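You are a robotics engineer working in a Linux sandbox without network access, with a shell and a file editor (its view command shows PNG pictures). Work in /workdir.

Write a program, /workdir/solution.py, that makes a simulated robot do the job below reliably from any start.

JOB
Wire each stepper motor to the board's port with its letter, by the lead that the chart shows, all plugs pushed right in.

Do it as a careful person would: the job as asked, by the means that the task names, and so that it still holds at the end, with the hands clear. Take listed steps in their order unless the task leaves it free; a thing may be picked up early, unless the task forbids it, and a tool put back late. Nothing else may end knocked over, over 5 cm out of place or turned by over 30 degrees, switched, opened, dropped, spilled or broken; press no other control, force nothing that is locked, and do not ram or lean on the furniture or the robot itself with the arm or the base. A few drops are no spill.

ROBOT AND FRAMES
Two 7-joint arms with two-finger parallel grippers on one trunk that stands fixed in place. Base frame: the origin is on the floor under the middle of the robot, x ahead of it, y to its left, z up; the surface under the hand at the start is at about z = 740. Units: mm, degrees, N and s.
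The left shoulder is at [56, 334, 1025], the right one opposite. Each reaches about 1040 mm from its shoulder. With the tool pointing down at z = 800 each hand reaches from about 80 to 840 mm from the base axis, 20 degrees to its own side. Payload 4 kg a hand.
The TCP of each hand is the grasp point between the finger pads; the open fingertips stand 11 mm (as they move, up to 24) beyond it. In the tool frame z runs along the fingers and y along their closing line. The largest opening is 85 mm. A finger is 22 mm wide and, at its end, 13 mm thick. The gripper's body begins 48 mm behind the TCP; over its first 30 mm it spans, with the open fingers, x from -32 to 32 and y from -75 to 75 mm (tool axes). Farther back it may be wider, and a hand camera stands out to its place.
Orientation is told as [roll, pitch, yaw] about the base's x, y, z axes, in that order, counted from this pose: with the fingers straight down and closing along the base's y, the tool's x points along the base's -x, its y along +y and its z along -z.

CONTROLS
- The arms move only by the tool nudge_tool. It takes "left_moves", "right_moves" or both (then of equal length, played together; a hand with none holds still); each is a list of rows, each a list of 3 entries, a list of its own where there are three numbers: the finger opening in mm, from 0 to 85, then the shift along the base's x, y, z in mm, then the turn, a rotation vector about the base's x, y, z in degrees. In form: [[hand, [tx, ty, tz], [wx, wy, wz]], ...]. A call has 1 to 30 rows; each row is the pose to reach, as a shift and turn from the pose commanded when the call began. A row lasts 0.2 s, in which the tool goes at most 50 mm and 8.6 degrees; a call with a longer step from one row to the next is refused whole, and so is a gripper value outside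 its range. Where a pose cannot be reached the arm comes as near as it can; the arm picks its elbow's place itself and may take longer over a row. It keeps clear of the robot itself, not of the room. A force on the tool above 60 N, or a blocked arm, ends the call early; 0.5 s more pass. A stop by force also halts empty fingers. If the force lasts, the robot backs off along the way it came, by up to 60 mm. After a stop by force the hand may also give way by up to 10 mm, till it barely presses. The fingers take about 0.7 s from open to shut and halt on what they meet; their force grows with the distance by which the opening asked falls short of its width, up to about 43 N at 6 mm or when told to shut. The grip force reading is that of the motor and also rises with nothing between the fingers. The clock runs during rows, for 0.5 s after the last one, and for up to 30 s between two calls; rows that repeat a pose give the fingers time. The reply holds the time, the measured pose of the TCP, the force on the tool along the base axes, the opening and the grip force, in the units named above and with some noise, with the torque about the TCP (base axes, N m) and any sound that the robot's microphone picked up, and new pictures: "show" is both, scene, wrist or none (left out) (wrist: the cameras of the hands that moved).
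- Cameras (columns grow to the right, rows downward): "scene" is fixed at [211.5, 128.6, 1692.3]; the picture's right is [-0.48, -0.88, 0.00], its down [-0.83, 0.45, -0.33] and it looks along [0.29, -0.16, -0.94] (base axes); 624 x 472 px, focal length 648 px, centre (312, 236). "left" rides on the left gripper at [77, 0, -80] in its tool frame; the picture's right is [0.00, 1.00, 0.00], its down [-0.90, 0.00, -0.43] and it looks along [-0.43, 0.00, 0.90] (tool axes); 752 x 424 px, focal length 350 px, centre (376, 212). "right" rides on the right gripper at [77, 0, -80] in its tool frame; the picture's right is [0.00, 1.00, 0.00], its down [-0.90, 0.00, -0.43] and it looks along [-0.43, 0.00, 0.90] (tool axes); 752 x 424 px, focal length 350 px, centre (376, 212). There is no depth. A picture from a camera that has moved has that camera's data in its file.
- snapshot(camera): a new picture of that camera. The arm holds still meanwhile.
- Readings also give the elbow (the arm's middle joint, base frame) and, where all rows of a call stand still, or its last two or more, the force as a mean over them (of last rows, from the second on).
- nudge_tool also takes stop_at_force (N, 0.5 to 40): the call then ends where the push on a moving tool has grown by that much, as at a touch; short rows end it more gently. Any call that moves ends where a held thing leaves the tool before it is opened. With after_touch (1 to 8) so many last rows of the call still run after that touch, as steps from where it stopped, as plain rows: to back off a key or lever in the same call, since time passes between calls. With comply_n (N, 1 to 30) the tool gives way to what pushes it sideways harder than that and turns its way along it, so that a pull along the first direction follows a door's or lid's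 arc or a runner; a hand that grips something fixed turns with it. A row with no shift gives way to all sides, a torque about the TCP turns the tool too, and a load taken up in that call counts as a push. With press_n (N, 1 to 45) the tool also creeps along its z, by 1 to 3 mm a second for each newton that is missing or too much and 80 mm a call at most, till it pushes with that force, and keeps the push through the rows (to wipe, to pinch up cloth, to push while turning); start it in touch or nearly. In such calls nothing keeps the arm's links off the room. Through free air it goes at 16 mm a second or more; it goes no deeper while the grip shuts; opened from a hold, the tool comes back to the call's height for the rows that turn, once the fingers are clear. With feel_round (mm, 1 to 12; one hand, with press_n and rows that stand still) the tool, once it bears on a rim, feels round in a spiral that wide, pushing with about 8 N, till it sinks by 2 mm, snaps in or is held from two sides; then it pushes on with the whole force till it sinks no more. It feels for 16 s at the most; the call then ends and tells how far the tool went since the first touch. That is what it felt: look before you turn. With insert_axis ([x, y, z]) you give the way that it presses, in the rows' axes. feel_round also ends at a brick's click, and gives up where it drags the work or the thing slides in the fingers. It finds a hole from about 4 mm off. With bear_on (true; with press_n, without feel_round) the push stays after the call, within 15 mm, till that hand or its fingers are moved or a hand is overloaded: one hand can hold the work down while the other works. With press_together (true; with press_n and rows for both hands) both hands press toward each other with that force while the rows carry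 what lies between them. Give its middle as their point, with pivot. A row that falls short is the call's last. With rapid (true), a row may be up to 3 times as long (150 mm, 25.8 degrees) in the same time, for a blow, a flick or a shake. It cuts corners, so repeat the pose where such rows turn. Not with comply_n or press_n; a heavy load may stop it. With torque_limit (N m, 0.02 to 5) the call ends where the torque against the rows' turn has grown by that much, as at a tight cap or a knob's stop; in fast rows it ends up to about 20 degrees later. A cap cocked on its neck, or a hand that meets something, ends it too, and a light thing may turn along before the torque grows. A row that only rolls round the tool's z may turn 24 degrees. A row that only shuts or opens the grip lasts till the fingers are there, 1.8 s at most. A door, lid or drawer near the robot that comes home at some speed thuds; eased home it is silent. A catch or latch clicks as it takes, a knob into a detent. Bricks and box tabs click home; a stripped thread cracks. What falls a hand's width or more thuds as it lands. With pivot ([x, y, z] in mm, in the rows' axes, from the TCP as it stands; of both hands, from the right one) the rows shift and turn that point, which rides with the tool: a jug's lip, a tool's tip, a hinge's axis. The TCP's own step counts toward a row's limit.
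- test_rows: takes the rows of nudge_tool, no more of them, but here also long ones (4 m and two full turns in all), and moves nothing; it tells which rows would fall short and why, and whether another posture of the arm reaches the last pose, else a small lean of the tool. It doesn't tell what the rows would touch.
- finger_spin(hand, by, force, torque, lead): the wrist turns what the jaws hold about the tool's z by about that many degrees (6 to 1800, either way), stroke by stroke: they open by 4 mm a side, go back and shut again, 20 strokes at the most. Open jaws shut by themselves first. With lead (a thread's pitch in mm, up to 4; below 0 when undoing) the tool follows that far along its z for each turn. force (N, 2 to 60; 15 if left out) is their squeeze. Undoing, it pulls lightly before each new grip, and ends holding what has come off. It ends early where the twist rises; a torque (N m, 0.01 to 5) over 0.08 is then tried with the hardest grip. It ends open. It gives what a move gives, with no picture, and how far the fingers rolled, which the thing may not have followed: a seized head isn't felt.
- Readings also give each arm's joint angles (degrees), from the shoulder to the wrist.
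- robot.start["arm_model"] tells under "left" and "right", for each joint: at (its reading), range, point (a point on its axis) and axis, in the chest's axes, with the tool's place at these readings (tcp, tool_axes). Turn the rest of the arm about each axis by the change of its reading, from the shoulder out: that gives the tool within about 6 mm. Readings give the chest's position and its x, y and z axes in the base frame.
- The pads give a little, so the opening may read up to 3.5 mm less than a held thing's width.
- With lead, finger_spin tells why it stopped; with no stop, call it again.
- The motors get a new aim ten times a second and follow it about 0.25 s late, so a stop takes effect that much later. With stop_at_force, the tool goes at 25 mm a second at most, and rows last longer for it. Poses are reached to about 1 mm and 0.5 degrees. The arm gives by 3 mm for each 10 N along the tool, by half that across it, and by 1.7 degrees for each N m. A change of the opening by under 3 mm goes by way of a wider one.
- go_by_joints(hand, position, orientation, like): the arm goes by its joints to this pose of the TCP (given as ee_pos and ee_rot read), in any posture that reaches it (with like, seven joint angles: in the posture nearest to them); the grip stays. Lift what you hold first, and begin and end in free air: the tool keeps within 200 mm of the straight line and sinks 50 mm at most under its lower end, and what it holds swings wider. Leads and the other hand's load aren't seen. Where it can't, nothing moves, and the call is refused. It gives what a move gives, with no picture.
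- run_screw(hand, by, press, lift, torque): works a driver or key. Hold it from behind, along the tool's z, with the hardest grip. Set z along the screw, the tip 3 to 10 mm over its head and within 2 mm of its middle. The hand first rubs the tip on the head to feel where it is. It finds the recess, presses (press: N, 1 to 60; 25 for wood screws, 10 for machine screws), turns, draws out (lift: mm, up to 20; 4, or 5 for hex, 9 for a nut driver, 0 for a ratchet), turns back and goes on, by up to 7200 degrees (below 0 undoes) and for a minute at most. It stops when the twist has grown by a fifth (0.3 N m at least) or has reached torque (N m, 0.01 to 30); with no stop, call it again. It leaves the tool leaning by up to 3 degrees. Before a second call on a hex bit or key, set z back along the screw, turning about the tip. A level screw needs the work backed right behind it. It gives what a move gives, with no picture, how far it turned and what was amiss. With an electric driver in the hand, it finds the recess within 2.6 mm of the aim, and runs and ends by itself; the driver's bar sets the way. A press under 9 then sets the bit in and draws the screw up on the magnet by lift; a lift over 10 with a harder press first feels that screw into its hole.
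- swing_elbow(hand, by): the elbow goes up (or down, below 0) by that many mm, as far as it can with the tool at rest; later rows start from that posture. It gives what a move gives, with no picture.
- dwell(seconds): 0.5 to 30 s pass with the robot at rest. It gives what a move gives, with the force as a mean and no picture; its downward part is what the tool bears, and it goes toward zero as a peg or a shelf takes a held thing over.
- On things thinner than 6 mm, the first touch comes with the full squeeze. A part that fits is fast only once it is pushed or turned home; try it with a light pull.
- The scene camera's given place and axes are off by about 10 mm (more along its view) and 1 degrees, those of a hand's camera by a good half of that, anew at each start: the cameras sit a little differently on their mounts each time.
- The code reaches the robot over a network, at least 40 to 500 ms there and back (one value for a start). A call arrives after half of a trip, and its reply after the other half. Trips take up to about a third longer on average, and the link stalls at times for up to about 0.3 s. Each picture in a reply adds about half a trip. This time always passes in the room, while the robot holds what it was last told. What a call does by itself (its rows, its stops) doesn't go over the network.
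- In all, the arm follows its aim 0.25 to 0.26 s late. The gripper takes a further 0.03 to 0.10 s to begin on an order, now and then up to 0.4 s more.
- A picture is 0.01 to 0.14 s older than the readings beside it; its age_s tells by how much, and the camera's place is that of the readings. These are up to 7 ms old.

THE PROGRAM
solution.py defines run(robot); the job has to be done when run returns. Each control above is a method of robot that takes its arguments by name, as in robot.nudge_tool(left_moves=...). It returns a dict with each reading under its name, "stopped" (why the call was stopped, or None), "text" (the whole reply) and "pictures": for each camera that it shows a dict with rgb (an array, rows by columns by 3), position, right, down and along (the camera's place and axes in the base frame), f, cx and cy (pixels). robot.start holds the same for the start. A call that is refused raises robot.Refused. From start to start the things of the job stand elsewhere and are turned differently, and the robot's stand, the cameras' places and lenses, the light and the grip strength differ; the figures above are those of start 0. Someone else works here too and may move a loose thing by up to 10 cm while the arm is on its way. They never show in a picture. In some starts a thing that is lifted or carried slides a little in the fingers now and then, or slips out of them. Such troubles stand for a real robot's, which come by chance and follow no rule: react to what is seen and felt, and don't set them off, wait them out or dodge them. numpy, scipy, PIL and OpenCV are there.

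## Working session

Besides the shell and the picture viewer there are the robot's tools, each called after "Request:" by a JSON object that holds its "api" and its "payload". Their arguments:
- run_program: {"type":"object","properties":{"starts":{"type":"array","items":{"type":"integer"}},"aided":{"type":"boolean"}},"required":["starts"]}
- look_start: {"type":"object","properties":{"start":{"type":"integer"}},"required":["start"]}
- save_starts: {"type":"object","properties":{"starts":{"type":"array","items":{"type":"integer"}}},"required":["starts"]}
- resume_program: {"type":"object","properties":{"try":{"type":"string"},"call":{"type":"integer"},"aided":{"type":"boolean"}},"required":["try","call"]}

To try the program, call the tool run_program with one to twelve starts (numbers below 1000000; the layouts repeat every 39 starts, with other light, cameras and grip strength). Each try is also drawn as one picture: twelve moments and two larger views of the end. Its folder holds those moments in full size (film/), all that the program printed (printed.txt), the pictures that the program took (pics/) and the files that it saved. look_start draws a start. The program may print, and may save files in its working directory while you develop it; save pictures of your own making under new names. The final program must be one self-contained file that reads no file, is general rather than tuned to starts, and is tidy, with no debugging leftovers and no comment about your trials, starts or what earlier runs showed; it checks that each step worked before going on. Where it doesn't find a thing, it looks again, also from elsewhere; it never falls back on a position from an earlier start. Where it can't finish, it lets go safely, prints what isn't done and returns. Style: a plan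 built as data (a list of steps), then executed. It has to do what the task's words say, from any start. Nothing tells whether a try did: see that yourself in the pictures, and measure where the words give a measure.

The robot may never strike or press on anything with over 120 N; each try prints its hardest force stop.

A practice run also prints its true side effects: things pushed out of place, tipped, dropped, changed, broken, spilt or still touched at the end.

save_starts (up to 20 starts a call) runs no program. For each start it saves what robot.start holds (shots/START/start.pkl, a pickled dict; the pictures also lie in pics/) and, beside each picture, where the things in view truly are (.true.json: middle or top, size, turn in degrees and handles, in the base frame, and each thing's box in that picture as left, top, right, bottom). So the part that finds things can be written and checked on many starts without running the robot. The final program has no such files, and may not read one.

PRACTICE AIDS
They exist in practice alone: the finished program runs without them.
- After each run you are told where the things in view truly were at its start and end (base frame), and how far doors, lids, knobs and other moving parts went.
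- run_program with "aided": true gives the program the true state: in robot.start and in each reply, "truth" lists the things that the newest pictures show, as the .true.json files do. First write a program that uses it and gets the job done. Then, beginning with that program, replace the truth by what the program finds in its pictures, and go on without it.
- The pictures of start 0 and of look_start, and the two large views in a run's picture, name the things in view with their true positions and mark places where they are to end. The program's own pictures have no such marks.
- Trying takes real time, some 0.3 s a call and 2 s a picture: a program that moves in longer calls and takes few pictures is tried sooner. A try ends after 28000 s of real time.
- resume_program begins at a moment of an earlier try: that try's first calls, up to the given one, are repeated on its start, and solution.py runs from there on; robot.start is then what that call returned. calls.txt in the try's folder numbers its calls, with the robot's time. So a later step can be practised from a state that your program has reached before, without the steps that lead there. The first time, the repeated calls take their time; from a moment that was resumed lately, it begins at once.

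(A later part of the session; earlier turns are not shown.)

```bash
cd /workdir; ls; cat build.sh; ls runs | tail -30; wc -l src/*.py
```

```text
__pycache__
ba0.py
base.py
build.sh
cache
cachescenes.py
colstat.py
cs.py
dev
e1.py
e10.py
e11.py
e12.py
e13.py
e14.py
e15.py
e16.py
e17.py
e18.py
e19.py
e2.py
e20.py
e21.py
e22.py
e23.py
e24.py
e25.py
e3.py
e4.py
e5.py
e6.py
e7.py
e8.py
e9.py
ed.py
exp_common.py
fitdims.py
fitplug.py
g.py
geo.py
lib.py
mont.py
off.py
pairs.pkl
pairs.py
pics
rigs.pkl
runs
seq.sh
shots
show.sh
sl.sh
solution.py
src
src_014
src_017
src_020
src_025
src_028
start0
t1.py
t10.py
t11.py
t12.py
t13.py
t14.py
t15.py
t16.py
t17.py
t18.py
t19.py
t2.py
t20.py
t21.py
t22.py
t23.py
t24.py
t25.py
t26.py
t27.py
t28.py
t29.py
t3.py
t30.py
t31.py
t32.py
t33.py
t34.py
t4.py
t5.py
t6.py
t7.py
t8.py
t9.py
v
v.py
#!/bin/bash
# build.sh final | dev [extra files]
cd /workdir
if [ "$1" = final ]; then cat src/*.py | grep -v '#DBG$' > solution.py
else shift; cat src/*.py dev/debug.py "$@" > solution.py; fi
python3 -m py_compile solution.py && wc -l solution.py
025_start221
025_start227
025_start230
025_start231
026_start57
026_start96
027_start53
027_start67
027_start76
027_start79
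028_start234
028_start244
028_start245
028_start247
028_start248
028_start249
028_start252
028_start253
028_start257
028_start261
028_start262
028_start263
029_start49
029_start52
029_start66
029_start69
030_start49
030_start52
030_start66
030_start69
   81 src/a_head.py
  103 src/b_pic.py
  114 src/c_model.py
  127 src/d_fit.py
  184 src/e_leads.py
   87 src/f_read.py
  128 src/g_arm.py
  349 src/h_grasp.py
  428 src/i_steps.py
  253 src/j_plan.py
 1854 total
```

```bash
cd /workdir; cat src/a_head.py src/i_steps.py src/j_plan.py
```

```text
"""Wires four stepper motors to the main board with the leads that the chart shows.

Frames: the base frame is the robot's.  The rig frame has its origin on the bench under the middle of the row of
sockets, x along that row to the right, y into the sockets and z up.  A plug's frame has its origin in the middle
of the coloured body, x toward the tip and z through a broad face.  Lengths are in mm, angles in degrees.
"""
import itertools
from collections import Counter
from contextlib import suppress
from dataclasses import dataclass, field, replace
from functools import cached_property, lru_cache, partial

import cv2
import numpy as np
from scipy.optimize import least_squares
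from scipy.spatial.transform import Rotation

BENCH_Z = 740.0
UP = np.array([0.0, 0.0, 1.0])


# ---------------------------------------------------------------- geometry

def unit(v):
    return v / max(np.linalg.norm(v), 1e-9)


def wrap(angle):
    return (angle + 180.0) % 360.0 - 180.0


def turn(vector):
    """Rotation matrix of a rotation vector in degrees."""
    return cv2.Rodrigues(np.radians(np.asarray(vector, float)))[0]


def turn_of(matrix):
    return Rotation.from_matrix(matrix).as_rotvec(degrees=True)


def heading(v):
    return float(np.degrees(np.arctan2(v[1], v[0])))


class Pose:
    """A rigid placement: point = R @ local + p."""

    def __init__(self, p=(0, 0, 0), R=None):
        self.p = np.array(p, float)
        self.R = np.eye(3) if R is None else np.array(R, float)

    def __matmul__(self, other):
        return Pose(self.p + self.R @ other.p, self.R @ other.R)

    def __call__(self, points):
        return np.asarray(points, float) @ self.R.T + self.p

    def inverse(self):
        return Pose(-self.R.T @ self.p, self.R.T)

    def local(self, points):
        return (np.asarray(points, float) - self.p) @ self.R

    def shifted(self, shift):
        return Pose(self.p + shift, self.R)

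    def nudged(self, x):
        """Moved by x[:3] and turned by x[3:6] in its own axes."""
        return self @ Pose(x[:3], turn(x[3:6]))

    def toward(self, other, share):
        return Pose(self.p + share * (other.p - self.p), turn(share * turn_of(other.R @ self.R.T)) @ self.R)

    def gap(self, other):
        return float(np.linalg.norm(other.p - self.p)), float(np.linalg.norm(turn_of(other.R @ self.R.T)))


def flat_pose(x, y, z, yaw):
    return Pose((x, y, z), turn((0, 0, yaw)))


# ---------------------------------------------------------------- the steps

SEARCH_PLACES = ((450, -330, 1130), (480, -60, 1130), (430, 150, 1130))    # of the TCP, in the base frame
OVERVIEW = ((0, -140, 340), 90, 0)                                         # the camera's place, the yaw and the lean
RIG_VIEWS = (((0, -115, 250), 140, 0), ((-150, -110, 190), 90, 12), ((-50, -105, 250), 35, 0), ((140, -120, 190), 90, 15))
CHART_VIEWS = (((0, -70, 260), 90, 24), ((-70, -50, 270), 90, 22), ((70, -90, 230), 90, 30),
               ((-130, -70, 220), 90, 22), ((130, -70, 220), 90, 22))
LEAD_VIEWS = (((-120, -205, 340), 90, -3), ((0, -275, 300), 90, 8), ((130, -205, 340), 90, -3))
MORE_LEAD_VIEWS = (((210, -190, 300), 60, 0), ((0, -190, 230), 90, 10), ((-220, -190, 300), 120, 0))
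SAFE_Z = 125.0
PLUG_WIDTHS = (11.0, 21.0)      # of the fingers' opening on a plug, however it is rolled
FLAT = 7                        # how far a plug may be rolled in the fingers and still go in
AIMS = ((0, 0, 0), (0, 0, 0), (1.5, 0, 0), (-1.5, 0, 0), (0, 0, 1.5), (0, 0, -1.5), (0, 0, 0))


@dataclass
class Job:
    arm: Arm                                        # the right one, which does the work
    helper: Arm
    first_pictures: dict
    rig_pictures: list = field(default_factory=list)
    wiring: dict = field(default_factory=dict)      # socket: colour
    names: dict = field(default_factory=dict)       # socket: what it is called
    scene: Scene = None                             # None once anything may have been moved
    grip: Pose = None                               # of what the fingers hold, in the tool frame
    doubted: tuple = (0, 0, 0)                      # where a plug last looked different from close by
    failures: Counter = field(default_factory=Counter)
    moves: Counter = field(default_factory=Counter)
    repeats: Counter = field(default_factory=Counter)   # how often a plug that sat askew was put in anew

    def partner(self, socket):
        return next(s for s, colour in self.wiring.items() if colour == self.wiring[socket] and s != socket)

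    def plug_for(self, socket):
        """The plug that is in a socket or is to go there: a lead's left plug goes into its left socket."""
        plugs, partner = self.scene.of(self.wiring[socket]), self.partner(socket)
        fitting = [plug for plug in plugs if plug.socket == socket] or [plug for plug in plugs if plug.socket != partner]
        return max(fitting, key=lambda plug: np.sign(socket - partner) * plug.pose((20, 0, 0))[0], default=None)


def rise(arm, height=SAFE_Z):
    """The way straight up to where the hand passes over everything."""
    return [arm.pose.shifted((0, 0, max(0.0, height - arm.pose.p[2])))]


def park_left_hand(job):
    """Swings the left hand out to its own side, clear of the right arm and of its camera's view."""
    helper, way = job.helper, [job.helper.sight.rig.inverse() @ pose for pose in WAITING]
    if helper.pose.gap(way[-1])[0] > 60:
        helper.move(rise(helper, min(380, helper.pose.p[2] + 130)) + way)
    if helper.pose.gap(way[-1])[0] > 60:
        raise Setback("the left hand did not get out of the way")


def find_rig(job):
    """Finds the rig roughly: in the first pictures, or else by looking over the bench."""
    arm, sight = job.arm, job.arm.sight
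    sight.rig, sight.mount = Sight().rig, np.zeros(6)
    first, places = job.first_pictures, [Pose(sight.rig.local(place), tool_turn(0)) for place in SEARCH_PLACES]
    pictures = [Picture(first.pop(name), sight) for name in ("left", "right") if name in first]
    while True:
        score, rig = spot_rig(pictures, (600, 0), 950, 8.0, np.arange(-180, 0, 3.0)) if pictures else (0, None)
        trace("NOTE rig", round(score, 2))  #DBG
        if score > 0.25:
            sight.rig = sight.rig @ rig
            return
        if not places:
            raise Setback("the rig is not in view")
        pictures.append(arm.look([places.pop(0)], opening=85))


def measure_rig(job):
    """Fits the rig's pose and the camera's mounting to pictures from several sides."""
    arm, sight = job.arm, job.arm.sight
    overview = arm.viewpoint(*OVERVIEW)
    arm.take_posture(overview)
    pictures = [arm.look([overview], opening=85)]
    sight.rig = sight.rig @ spot_rig(pictures, (0, 0), 330, 3.0, np.arange(-5, 5.1, 1))[1]
    agreements = calibrate(sight, pictures)
    for view in RIG_VIEWS:
        if agreements[-1] < 0.5:
            break
        pictures.append(arm.look([arm.viewpoint(*view)]))
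        agreements = calibrate(sight, pictures)
    trace("calibrated", np.round(agreements, 2), sight.rig.p.round(2), round(heading(sight.rig.R[:, 0]), 2), sight.mount.round(2))  #DBG
    if min(agreements) < 0.5:
        raise Setback("the rig's shape does not fit the pictures")
    job.rig_pictures = pictures


def read_wiring(job):
    """Reads the chart and the letters on the motors and ports: which colour goes into which socket."""
    pictures = []
    for view in CHART_VIEWS:
        pictures.append(job.arm.look([job.arm.viewpoint(*view)], opening=85))
        colours, labels = read_chart(pictures), [read(job.rig_pictures + pictures) for read in (read_motors, read_ports)]
        if colours and all(labels):
            for letter, (kind, sockets) in itertools.product(LETTERS, zip(("motor", "port"), labels)):
                job.wiring[sockets[letter]], job.names[sockets[letter]] = colours[letter], f"{kind} {letter}"
            return
    raise Setback("the chart or a label cannot be read")


def survey(job):
    """Sees how the leads lie now, from three places, and from others while a plug is missing or doubtful."""
    arm = job.arm
    if job.scene is not None:
        return
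    park_left_hand(job)
    if not arm.in_posture:
        arm.move(rise(arm, 2 * SAFE_Z))
        arm.take_posture(arm.viewpoint(*OVERVIEW))
    order = 1 if arm.pose.p[0] < 0 else -1
    pictures = [arm.look(rise(arm) + [arm.viewpoint(*view)], opening=85) for view in LEAD_VIEWS[::order]]
    leads = {colour: find_plugs(pictures, colour) for colour in COLOURS}
    for view in MORE_LEAD_VIEWS[::order]:
        doubtful = [colour for colour in COLOURS if min([plug.score for plug in leads[colour]], default=0) < 1.1]
        if doubtful:
            trace("NOTE doubtful", doubtful)  #DBG
            pictures.append(arm.look([arm.viewpoint(*view)]))
            leads.update({colour: find_plugs(pictures, colour) for colour in doubtful})
    job.scene = Scene(pictures, [plug for plugs in leads.values() for plug in plugs])
    debug_scene(job)  #DBG


def best_few(options):
    return list(itertools.islice(options, 12))


def first_in_reach(job, options, skip=0):
    """The first grasp, with its way, that the arm can follow from here; after failures a later one."""
    for grasp, way in options[skip:] + options[:skip]:
        if job.arm.can_follow([grasp.above(HOVER + 60), grasp.pose] + way):
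            return grasp, way
        trace("NOTE out of reach", debug_tool(grasp.pose))  #DBG
    raise Setback("the arm cannot reach the lead")


def look_closer(job, grasp):
    """Hovers over the grasp and sets it right by a close picture; the lead has to lie where it was seen."""
    arm, plug, scene, job.scene = job.arm, grasp.plug, job.scene, None
    picture = arm.look([grasp.above(HOVER + 60), grasp.above(HOVER)], opening=grasp.opening)
    if grasp.along:
        stretch = plug.cable[int(grasp.along / TRACE_STEP):][:4]
        across = np.arange(-4, 4.1, 0.5)[:, None] * unit(np.cross(UP, stretch[-1] - stretch[0]))
        shown = evidence([picture], [picture.masks[plug.colour]], across[:, None] + densely(stretch), 0.0).mean(1)
        trace("closer cable", plug.colour, shown.round(1))  #DBG
        if shown.max() < 0.3:
            raise Setback(f"the {plug.colour} lead is no longer where it lay")
        grasp.pose = grasp.pose.shifted(np.average(across, 0, shown ** 2))
        return
    level, likeness = search_plug([picture], plug.colour, plug.pose.p[None], 4.0)
    pose, agreements = fit_pose(scene.pictures + [picture], PLUGS[plug.colour], plug.pose, (2, 2, 2, 4, 4, 4))
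    trace("closer", plug.colour, round(likeness, 2), np.round(level.gap(plug.pose), 1), np.round(agreements, 2), debug_pose(pose))  #DBG
    if likeness < 0.85 or (agreements[-1] < 0.35 and np.linalg.norm(job.doubted - plug.pose.p) > 8):
        job.doubted = plug.pose.p
        raise Setback(f"the {plug.colour} plug is no longer where it lay")
    if abs(pose.R[2, 1]) < 0.17 and pose.p[2] < 8.0 and abs(pose.R[2, 0]) < 0.1:
        pose = flat_pose(*pose.p[:2], PLUG_HALF[2], heading(pose.R[:, 0]))
    grasp.pose, plug.pose = grasp.pose.shifted((pose.p - plug.pose.p) * (1, 1, 0)), pose


def go_down(job, grasp):
    """Looks, then goes down feeling for anything in the way: to the bench for a cable, to the right height for a plug."""
    arm = job.arm
    trace("grasp", grasp.plug.colour, debug_tool(grasp.pose), grasp.opening, grasp.along, round(grasp.cost, 2))  #DBG
    trace("NOTE slide", np.round(grasp.entry)) if np.any(grasp.entry) else None  #DBG
    look_closer(job, grasp)
    arm.go([grasp.above(30)], step=20)
    ways = [grasp.above(18)], [grasp.above(14), grasp.above(-1.5 if grasp.along else 0)] + [grasp.pose] * any(grasp.entry)
    if all(arm.move(way, step=5, stop_at_force=6) for way in ways) and not grasp.along and arm.pose.gap(grasp.pose)[0] > 1.2:
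        arm.move([grasp.pose], settle=1, stop_at_force=6)
    trace("down", (arm.pose.p - grasp.pose.p).round(1))  #DBG
    if arm.pose.gap(grasp.pose)[0] > 4.5:
        raise Setback("the fingers met something on the way down")


def take(job, grasp, widths):
    """Goes down to a grasp and shuts the fingers on something that wide."""
    arm = job.arm
    go_down(job, grasp)
    arm.set_fingers(0)
    if not widths[0] < arm.width < widths[1]:
        raise Setback(f"the fingers shut to {arm.width} mm")
    job.grip = Pose((0, 0, finger_reach(15))) if grasp.along else held_pose(grasp.plug, arm.pose)


def carry(job, way, step=25.0, **options):
    """A move with something in the fingers, which has to stay there."""
    width = job.arm.width
    arrived = job.arm.move(way, step=step, **options)
    if arrived and job.arm.pose.gap(way[-1])[0] > 6:
        arrived = job.arm.move(way[-1:], step=step, **options)
    if job.arm.width < 0.6 * width - 0.5:
        job.grip = None
        raise Setback("the lead slipped out of the fingers")
    if not arrived or job.arm.pose.gap(way[-1])[0] > 12:
        raise Setback(f"the arm stopped on its way ({job.arm.reading['stopped']})")


def draw_from_under(job, scene, grasp):
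    """Draws the held plug back from under any cable that is ahead of the fingers, which it would else take along."""
    plug = grasp.plug
    x, y, z = plug.upright.local(lead_points([other for other in scene.plugs if other.colour != plug.colour])).T
    ahead = x > min(0, plug.pose.R[:, 0] @ grasp.entry) - 12
    over = x[ahead & (x < 26) & (abs(y) < 9) & (z > -2)]
    if len(over):
        trace("NOTE drawn", over.min().round())  #DBG
        carry(job, [job.arm.pose.shifted(2 * UP - (32 - over.min()) * unit(plug.pose.R[:, 0] * (1, 1, 0)))], step=8)


def held_picture(job):
    return Picture(job.arm.reading["pictures"]["right"], job.arm.sight, 15.0, True)


def has_caught_cable(job, colour):
    """Whether the newest picture shows another lead across the front of the held plug."""
    picture = held_picture(job)
    pixels = picture.project((job.arm.pose @ job.grip)(list(itertools.product((6, 10, 14, 17, 20, 23), (-4, 0, 4), (7,)))))
    return any(sample(picture.masks[other], pixels).sum() > 1.0 for other in COLOURS if other != colour)


def shed_cable(job, colour, way):
    """Takes the held plug back along its way and tips it down, so that a cable slides off it; then comes in higher."""
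    trace("NOTE shed")  #DBG
    tipped = (way[0] @ job.grip).nudged((-45, 0, -10, 0, 30, 0)) @ job.grip.inverse()
    higher = [pose.shifted(30 * UP) for pose in [tipped] + way[:-2]]
    carry(job, way[-2::-1] + [tipped] + higher + way[-2:], settle=2, show=True)
    if has_caught_cable(job, colour):
        raise Setback("another lead is caught on the plug")


def twist_in_hand(job, across):
    """How far the held plug is rolled from flat in the fingers: by their opening, and by where its y axis should point."""
    twists, expected = np.arange(-89, 91.0), heading(((job.arm.pose @ job.grip).R.T @ across)[1:])
    widths = 2 * abs(np.c_[np.cos(np.radians(twists)), np.sin(np.radians(twists))]) @ PLUG_HALF[1:]
    return twists[np.hypot((widths - job.arm.width) / 0.35, wrap(2 * (twists - expected)) / 60).argmin()]
< truncated lines 319-466 >
... up the socket's plug, or draws it out if it is not properly in, and pushes it right in."""
    arm, scene, plug = job.arm, job.scene, job.plug_for(socket)
    spots = spots_round_loops(scene, plug, socket)
    trace("NOTE round", np.round(spots).tolist()) if spots else None  #DBG
    grasp, _ = first_in_reach(job, best_few(grasps_for_socket(arm, scene, plug, socket)))
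    job.repeats[socket] += plug.is_home
    take(job, grasp, PLUG_WIDTHS)
    twist = twist_in_hand(job, plug.pose.R[:, 1])
    if plug.socket is None:
        draw_from_under(job, scene, grasp)
    else:
        trace("NOTE unplug")  #DBG
        carry(job, [arm.pose.shifted((0, -30, 0))], step=5)
    onward = way = way_out(arm.pose, job.grip, spots) + way_in(socket, job.grip)
    if abs(twist) > FLAT:
        carry(job, way[:-2])
        square_up(job, scene, socket, twist)
        onward = way[-3:]
    carry(job, onward, settle=2, show=True)
    if has_caught_cable(job, plug.colour):
        shed_cable(job, plug.colour, way)
    insert(job, socket)
    press(job, 15)
    trace("seated", debug_pose(arm.pose @ job.grip), arm.sounds)  #DBG
    let_go(job, 24)


def recover(job):
    """After a setback: lays down what the fingers hold, away from the rig, and lifts the hand clear."""
    arm = job.arm
    if job.grip is not None:
        _, y, z = arm.pose(job.grip.p)
        out = arm.pose.shifted((0, min(0, -100 - y), 0))
        arm.move([out, out.shifted((0, 0, min(0, 24 - z)))], step=20)
        arm.move([arm.pose.shifted((0, 0, 7.0 - arm.pose(job.grip.p)[2]))], step=5, stop_at_force=4)
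    if arm.pose.p[2] < SAFE_Z - 10:
        let_go(job, max(24, arm.opening))


def clear_hand(job):
    arm = job.arm
    arm.go(rise(arm) + [arm.viewpoint(*OVERVIEW)], opening=85)


# ---------------------------------------------------------------- the plan

MOST_PLANS = 60
MOST_FAILURES = 8       # at one socket
MOST_MOVES = 6          # of one plug
WORTH_A_MOVE = 2.0      # the trouble that makes it better to lay a plug elsewhere first


@dataclass
class Step:
    action: object
    arguments: tuple = ()


PREPARATION = [Step(park_left_hand), Step(find_rig), Step(measure_rig), Step(read_wiring)]


def open_sockets(job):
    """The sockets that their plug is not right in; once there are none, those where it sits askew or looks amiss."""
    home = {plug.socket: plug for plug in job.scene.plugs if plug.is_home and job.wiring[plug.socket] == plug.colour}
    return [socket for socket in job.wiring if socket not in home] \
        or [socket for socket, plug in home.items() if (abs(plug.yaw - 90) > 5 or plug.score < 1.45) and job.repeats[socket] < 2]


def loop_of(job, colour):
    """The line, seen from above, in which a lead hangs or will hang once wired.  A narrow loop bulges outward."""
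    a, b = (SOCKET_X[socket] for socket in job.wiring if job.wiring[socket] == colour)
    if colour in job.scene.wired_colours():
        first, second = sorted(job.scene.of(colour), key=lambda plug: abs(plug.pose.p[0] - a))
        line = np.r_[first.cable, second.cable[::-1]][:, :2]
    else:
        angles, half = np.linspace(0, np.pi, 61), abs(a - b) / 2
        deep = min(137, 205 - half)
        across, out = np.sign((a - b) * np.cos(angles)) * abs(np.cos(angles)) ** 0.8, abs(np.sin(angles)) ** 0.8
        bulge = max(0, deep - half) * out * (0.22 * across + 0.12 * np.sign(a + b))
        line = np.c_[(a + b) / 2 + half * across + bulge, -33 - deep * out]
    return np.r_[[(a, 20), (a, -10)], line, [(b, -10), (b, 20)]]


def loops_without(job, colours, plug):
    return [loop_of(job, colour) for colour in colours if colour != plug.colour]


def loop_room(places, loops):
    """How much room the fingers have beside the loops' strands when they take a plug at these places."""
    strands = np.concatenate([np.zeros((0, 2))] + loops)
    return (abs(strands - places[..., None, :]) - (13, 27)).max(-1).min(-1, initial=99.0)


def depth_in(places, loop):
    """How far places lie inside a loop; below zero outside it."""
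    rays = loop - places[..., None, :]
    winding = wrap(np.diff(np.degrees(np.arctan2(rays[..., 1], rays[..., 0])))).sum(-1)
    return nearest(places, loop) * np.where(abs(winding) > 180, 1, -1)


def hook_trouble(job, socket, places, loops, doubt):
    """How far a plug carried from these places to its socket drags the loops that its cable passes under.

    From inside a loop it stays hooked round the strand that it crosses.  From outside it can go round the loop's tip,
    but that pulls at any other loop that it starts in.
    """
    x, y, side = places[..., 0], places[..., 1], np.sign(job.partner(socket) - socket)
    cost = hooked = detour = 0.0
    for loop in loops:
        middle, half = (loop[0, 0] + loop[-1, 0]) / 2, abs(loop[0, 0] - loop[-1, 0]) / 2
        inside = np.interp(depth_in(places, loop), (-doubt, doubt), (0, 1))
        under = np.interp(y - loop[:, 1].min(), (-15, 70), (0, 1))
        before, past = (1 - inside) * under * (side * (middle - x) > 0), side * (SOCKET_X[socket] - middle)
        if past > half:
            cost = cost + inside * (0.5 + 80 / half + (past - half) / 20) + before * (0.7 + (past - half) / 100)
            hooked, detour = np.maximum(hooked, inside), np.maximum(detour, before)
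        else:
            cost = cost + inside * 0.3 + before * (0.5 + max(0, past + half) / 50)
    return cost + 1.5 * hooked * detour


def first_end_trouble(job, socket, loops, places):
    """How awkward it is to take a socket's plug from these places, once these loops are wired."""
    covered = np.interp(loop_room(places, loops), (-5, 12), (1, 0)) * np.interp(places[..., 1], (-120, -60), (4, 5))
    return covered + hook_trouble(job, socket, places, loops, 8)


def far_end_trouble(job, socket, loops, loose, places):
    """The same for a plug that is first pulled or pushed from these places, as its lead's other plug goes in."""
    caught = np.interp(loop_room(places, loops), (-10, 5), (1, 0))
    places = sprung_out(places, job.partner(socket))
    x, y = places[..., 0], places[..., 1]
    covered = np.interp(loop_room(places, loops), (-15, 20), (1, 0)) * np.interp(y, (-170, -60), (5, 8))
    return caught + covered + hook_trouble(job, socket, places, loops, 15) + 3.0 * ((x > 305) & (y > -150)) \
        + np.interp(overhang(places), (-30, -10), (0, 8)) + np.interp(nearest(places, loose), (12, 28), (1.0, 0)) \
        + np.interp(y, (-60, -30), (0, 2.5))


def judges_for(job, sockets, later):
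    """For the sockets of one lead, wired in this order ahead of the `later` colours: how awkward places are for their plugs."""
    loops = loops_without(job, set(COLOURS) - later, job.plug_for(sockets[0]))
    loose = lead_points([plug for plug in job.scene.plugs if plug.colour in later])
    judges = partial(first_end_trouble, job, sockets[0], loops), partial(far_end_trouble, job, sockets[-1], loops, loose)
    return dict(zip(sockets, judges))


def outlook(job, socket, judge):
    """The trouble if a socket's plug is left where it lies, and the trouble if it is laid in a better place now."""
    plug = job.plug_for(socket)
    costs = judge(np.array([plug.pose.p[:2]] + [(plug.pose.p[0], y) for y in (-100, -135, -170, -210)]))
    getting_out = first_end_trouble(job, socket, loops_without(job, job.scene.wired_colours(), plug), plug.pose.p[:2]) / 3
    movable = plug.socket is None and job.moves[socket] + job.failures[socket] < 3
    return costs[0], costs[1:].min() + WORTH_A_MOVE + getting_out if movable else np.inf


def trouble(job, sockets, later):
    """How awkward it will be to wire one lead into these sockets, in this order, ahead of the `later` colours."""
    lies_under = sum((job.wiring[sockets[0]], other) in job.scene.crossings for other in later)
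    return 4.0 * lies_under + 0.5 * (sockets[-1] in MOTORS) \
        + sum(min(outlook(job, socket, judge)) for socket, judge in judges_for(job, sockets, later).items())


def wiring_order(job, sockets, ready):
    """The sockets, lead by lead, in the order in which wired leads get least in the way of the loose ones."""
    @lru_cache
    def best(colours, first):
        options = []
        for colour in colours:
            later = colours - {colour}
            rest, then = best(later, False) if later else (0.0, ())
            for order in itertools.permutations(s for s in sockets if job.wiring[s] == colour):
                now = 2.0 * (order[0] not in ready) + 5.0 * len(order) + job.failures[order[0]] + job.moves[order[0]] / 2
                options.append((trouble(job, order, later) + first * now + rest, order + then))
        return min(options, default=(0.0, ()))

    trace("order", np.round(best(frozenset(job.wiring[socket] for socket in sockets), True)[0], 1), best(frozenset(job.wiring[socket] for socket in sockets), True)[1], ready)  #DBG
    return list(best(frozenset(job.wiring[socket] for socket in sockets), True)[1])


def freeing_plan(job, socket, judges, gain=None):
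    """The steps, if there are any, that move a socket's plug; with `gain`, only so that the judges see that much of one."""
    arm, scene, plug = job.arm, job.scene, job.plug_for(socket)
    own, other = judges[socket], judges.get(job.partner(socket), lambda places: 0.0)

    def judge(places, end_places):
        cost = own(places) + other(end_places) - other(scene.other_end(plug).pose.p[:2])
        return cost if gain is None else np.where(cost < own(plug.pose.p[:2]) - gain, cost, np.inf)

    ways = [(lay_free, moves_to_free(arm, scene, plug, judge))]
    if gain is None:
        ways.insert((job.moves[socket] + job.failures[socket]) % 3 // 2, (rake_out, rakes(arm, scene, plug)))
    for action, moves in ways:
        if plug.socket is None and job.moves[socket] < MOST_MOVES and (options := best_few(moves)):
            return [Step(action, (socket, options)), Step(survey)]
    return []


def staging_plan(job, judged):
    """The steps, if any, that lay a plug out of the way of trouble before the leads ahead of it are wired."""
    for socket, judges in judged.items():
        left, moved = outlook(job, socket, judges[socket])
        trace("NOTE stage", socket, round(left, 1), round(moved, 1)) if left > moved else None  #DBG
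        if left > moved and (plan := freeing_plan(job, socket, judges, 1.0)):
            return plan
    return []


def plan_from(job, socket, judged):
    """The steps that begin with this socket: a move of its plug, or of one beside it, if that is called for; or the wiring."""
    scene, plug, far_end = job.scene, job.plug_for(socket), job.plug_for(job.partner(socket))
    ready = is_ready(job.arm, scene, plug, socket)
    if not ready or job.failures[socket] > 2 * job.moves[socket] + 2:
        beside = [s for s in judged if s != socket and job.plug_for(s).pose.gap(plug.pose)[0] < 35]
        if plan := next(filter(None, (freeing_plan(job, s, judged[s]) for s in [socket] + beside)), None):
            return plan
    pushed_off = plug.socket is None and far_end.socket is None and overhang(sprung_out(far_end.pose.p[:2], socket)) > -5
    if not ready or (pushed_off and scene.leniency < 2):
        return []
    rest = [(Step(review, (s,)), Step(connect, (s,)), Step(survey)) for s in judged if s != socket]
    return [Step(connect, (socket,)), Step(survey), *itertools.chain(*rest)]


def with_judges(job, order):
    """The sockets in their order, each with the judges for its lead."""
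    leads = [(colour, tuple(sockets)) for colour, sockets in itertools.groupby(order, job.wiring.get)]
    return {socket: judges_for(job, sockets, {colour for colour, _ in leads[k + 1:]})
            for k, (_, sockets) in enumerate(leads) for socket in sockets}


def wiring_plan(job):
    """The steps that are left, from the leads as they lie.

    Plugs that hang over the edge, lie against the rig or where loops will fall are moved first.  After that the plan begins
    with the first socket that can be worked on; other cables are pressed on only to finish a lead or as a last resort.
    """
    arm, scene = job.arm, replace(job.scene, leniency=0)
    plugs = {s: job.plug_for(s) for s in open_sockets(job) if job.plug_for(s) and job.failures[s] < MOST_FAILURES}
    ready = {s for s, plug in plugs.items() if is_ready(arm, scene, plug, s)}
    order = wiring_order(job, list(plugs), ready)
    judged = with_judges(job, order)
    urgent = [s for s in order if s not in ready and job.moves[s] + job.failures[s] < 2
              and (plugs[s].pose.p[1] > -60 or overhang(plugs[s].pose.p) > 0)
              and not is_ready(arm, scene.without_loose_leads(job.wiring[s]), plugs[s], s)]
    begun = [s for s in order[:1] if job.partner(s) not in plugs]
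    for sockets, leniency in ((urgent, 0), (None, 0), (begun, 0), (begun, 1), (order, 0), (order, 1), (order, 2)):
        job.scene = replace(scene, leniency=leniency)
        plans = [staging_plan(job, judged)] if sockets is None else (plan_from(job, socket, judged) for socket in sockets)
        if plan := next(filter(None, plans), None):
            trace("NOTE lenient", leniency) if leniency else None  #DBG
            return plan
    return []


def review(job, socket):
    """Makes sure that this socket is still the one to go on with, now that the leads have been seen anew."""
    if [(step.action, step.arguments[0]) for step in wiring_plan(job)[:1]] != [(connect, socket)]:
        raise Outdated


def execute(job, plan):
    """Carries out the steps in their order, up to the first that fails; whether all worked."""
    for step in plan:
        trace("STEP", step.action.__name__, step.arguments[:1])  #DBG
        try:
            step.action(job, *step.arguments)
        except Outdated:
            return False
        except (Setback, job.arm.robot.Refused) as setback:
            print(step.action.__name__, *(f"({job.names[socket]})" for socket in step.arguments[:1]), "failed:", setback)
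            trace("SETBACK", setback)  #DBG
            job.failures.update(step.arguments[:1])
            recover(job)
            return False
    return True


def report(job):
    if job.scene is None:
        print("Not done: the wiring could not be carried out and checked.")
    elif open_sockets(job):
        print("Not done:", ", ".join(f"the {job.wiring[socket]} plug in {job.names[socket]}" for socket in open_sockets(job)))
    else:
        print("All eight plugs are right in.")


def run(robot):
    sight = Sight()
    job = Job(Arm(robot, "right", sight), Arm(robot, "left", sight), dict(robot.start["pictures"]))
    if any(execute(job, PREPARATION) for _ in range(3)):
        for _ in range(MOST_PLANS):
            plan = wiring_plan(job) if job.scene else [Step(survey)]
            if not plan:
                break
            execute(job, plan)
        execute(job, [Step(survey)])
        execute(job, [Step(clear_hand)])
    report(job)
```

```bash
cd /workdir; sed -n 225,395p src/i_steps.py
```

```text
    trace("NOTE shed")  #DBG
    tipped = (way[0] @ job.grip).nudged((-45, 0, -10, 0, 30, 0)) @ job.grip.inverse()
    higher = [pose.shifted(30 * UP) for pose in [tipped] + way[:-2]]
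    carry(job, way[-2::-1] + [tipped] + higher + way[-2:], settle=2, show=True)
    if has_caught_cable(job, colour):
        raise Setback("another lead is caught on the plug")


def twist_in_hand(job, across):
    """How far the held plug is rolled from flat in the fingers: by their opening, and by where its y axis should point."""
    twists, expected = np.arange(-89, 91.0), heading(((job.arm.pose @ job.grip).R.T @ across)[1:])
    widths = 2 * abs(np.c_[np.cos(np.radians(twists)), np.sin(np.radians(twists))]) @ PLUG_HALF[1:]
    return twists[np.hypot((widths - job.arm.width) / 0.35, wrap(2 * (twists - expected)) / 60).argmin()]


def spin_with_helper(job, spins):
    """The left hand takes the held plug by its tip and spins it between the right fingers, which then take it again.

    Gives the plug's twist in them after that.
    """
    arm, helper = job.arm, job.helper
    *approach, at_tip, spun = helper_way(arm.sight.rig, arm.pose @ job.grip, spins)
    try:
        helper.go(approach, opening=18)
        for _ in range(2):
            helper.move([at_tip], step=5, settle=1, stop_at_force=6)
        if helper.pose.gap(at_tip)[0] > 3.5:
            raise Setback("the left hand did not get to the plug's tip")
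        helper.set_fingers(0)
        if not 0.8 < helper.width < 14.5:
            raise Setback(f"the left fingers shut to {helper.width} mm")
        arm.set_fingers(30)
        helper.move([spun], settle=1)
        across = helper.pose.R[:, 0]
    finally:
        arm.set_fingers(0)
        helper.set_fingers(18)
        for way in [helper.pose.nudged((0, 0, -25, 0, 0, 0))], approach[::-1]:
            any(helper.move(way) for _ in range(3))
    if arm.width < PLUG_WIDTHS[0]:
        job.grip = None
        raise Setback("the plug was lost between the hands")
    return twist_in_hand(job, across)


def meet(job, scene, socket, twist, onward):
    """Holds the plug up where the left hand can take it, and the right can go on from; how the left has to spin it."""
    arm, helper = job.arm, job.helper
    for held, spins in best_few(meetings(arm, helper, scene, socket, job.grip, twist)):
        way = [held @ job.grip.inverse()]
        if arm.can_follow(way + onward):
            carry(job, way, settle=1)
            if helper.can_follow(helper_way(arm.sight.rig, held, spins)):
                trace("NOTE meet", debug_pose(held), spins, arm.width)  #DBG
                return spins
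    raise Setback("the hands cannot meet to turn the plug")


def square_up(job, scene, socket, twist):
    """Gets a plug that is held by its broad faces, or by two edges, to lie flat in the fingers."""
    for _ in range(3):
        twist = spin_with_helper(job, meet(job, scene, socket, twist, way_in(socket, job.grip)))
        trace("NOTE twist", twist, job.arm.width)  #DBG
        if abs(twist) <= FLAT:
            return
    raise Setback("the plug does not lie flat in the fingers")


def check_grip(job, colour):
    """Fits the held plug in the newest picture, since it may have slid in the fingers; whether that worked."""
    arm, freedom = job.arm, (0.7, 0.05, 0.5, 2, 2, 0.1)
    pose, agreements = fit_pose([held_picture(job)], HELD_PLUGS[colour], arm.pose @ job.grip, freedom, 12, True)
    grip = arm.pose.inverse() @ pose
    trace("in hand", debug_pose(job.grip.inverse() @ grip), np.round(agreements, 2), grip.p.round(1))  #DBG
    if agreements[0] > 0.4:
        job.grip = grip
    return agreements[0] > 0.4


def depth(job):
    """How far the held plug has come toward the sockets."""
    return job.arm.pose(job.grip.p)[1]


def is_in(job):
    return job.arm.heard("snap") or depth(job) > SEATED_Y - 1.5


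def press(job, force, **options):
    job.arm.move([job.arm.pose], settle=3, press_n=force, insert_axis=job.arm.sight.rig.R[:, 1].tolist(), **options)


def push(job):
    """Pushes the held plug straight on till it meets something, and harder once its tip is in; whether it went in."""
    arm = job.arm
    arm.sounds.clear()
    trace("lined up", debug_pose(arm.pose @ job.grip))  #DBG
    arm.move([arm.pose.shifted((0, SEATED_Y + 28 - depth(job), 0))], step=3, stop_at_force=22)
    trace("pushed", debug_pose(arm.pose @ job.grip), arm.sounds)  #DBG
    if not is_in(job) and depth(job) > ENTRY_Y + 3:
        press(job, 28)
        trace("pressed", debug_pose(arm.pose @ job.grip), arm.sounds)  #DBG
    return is_in(job)


def insert(job, socket):
    """Lines the held plug up by a picture and pushes it in; after a miss it aims a little off, and at last feels round."""
    arm = job.arm
    for tries, aim in enumerate(AIMS):
        if tries:
            carry(job, [arm.pose.shifted((0, -26 - depth(job), 0)), before_socket(socket, job.grip, STAND_OFF_Y)],
                  step=10, settle=2, show=True)
        if not check_grip(job, job.wiring[socket]) and tries:
            raise Setback("the plug has turned in the fingers")
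        for y in (-28.0, -23.0):
            carry(job, [before_socket(socket, job.grip, y).shifted(aim)], step=10)
        if push(job):
            return
    press(job, 20, feel_round=4)
    trace("felt", debug_pose(arm.pose @ job.grip), arm.sounds)  #DBG
    if not is_in(job):
        raise Setback("the plug did not go in")
    arm.move([before_socket(socket, job.grip, depth(job) + 1)], step=5)


def let_go(job, opening):
    """Opens the fingers a little and draws them off along their length."""
    arm, job.grip = job.arm, None
    arm.set_fingers(opening)
    arm.move([arm.pose.nudged((0, 0, -50, 0, 0, 0))], step=20)


def rake_out(job, socket, options):
    """Draws a plug that lies too near the rig for the fingers away from it."""
    arm = job.arm
    grasp, way = first_in_reach(job, options, job.failures[socket])
    go_down(job, grasp)
    job.moves[socket] += 1
    if not arm.move([arm.pose.shifted((way[0].p - grasp.pose.p) * (1, 1, 0))], step=5, stop_at_force=12):
        raise Setback("the lead does not come away from the rig")
    arm.go([arm.pose.shifted((0, 4, 6))] + rise(arm, 100), step=20)


def lay_free(job, socket, options):
    """Moves a plug that cannot be taken as it lies to where it can."""
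    arm, scene = job.arm, job.scene
    grasp, way = first_in_reach(job, options, job.failures[socket])
    trace("move", debug_tool(way[-1]), grasp.note)  #DBG
    take(job, grasp, (1.0, 9.0) if grasp.along else PLUG_WIDTHS)
    job.moves[socket] += 1
    if not grasp.along:
        draw_from_under(job, scene, grasp)
    carry(job, [arm.pose.shifted((way[0].p[2] - arm.pose.p[2]) * UP)] + way[1:-1] + [way[-1].shifted(12 * UP)])
    arm.move(way[-1:], step=5, stop_at_force=5)
    let_go(job, max(18, grasp.opening))
    lifted = rise(arm, 100)[0]
    arm.go([lifted, Pose(lifted.p, way[2].R)])


def connect(job, socket):
    """Picks up the socket's plug, or draws it out if it is not properly in, and pushes it right in."""
    arm, scene, plug = job.arm, job.scene, job.plug_for(socket)
    spots = spots_round_loops(scene, plug, socket)
    trace("NOTE round", np.round(spots).tolist()) if spots else None  #DBG
    grasp, _ = first_in_reach(job, best_few(grasps_for_socket(arm, scene, plug, socket)))
    job.repeats[socket] += plug.is_home
    take(job, grasp, PLUG_WIDTHS)
    twist = twist_in_hand(job, plug.pose.R[:, 1])
    if plug.socket is None:
        draw_from_under(job, scene, grasp)
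    else:
```

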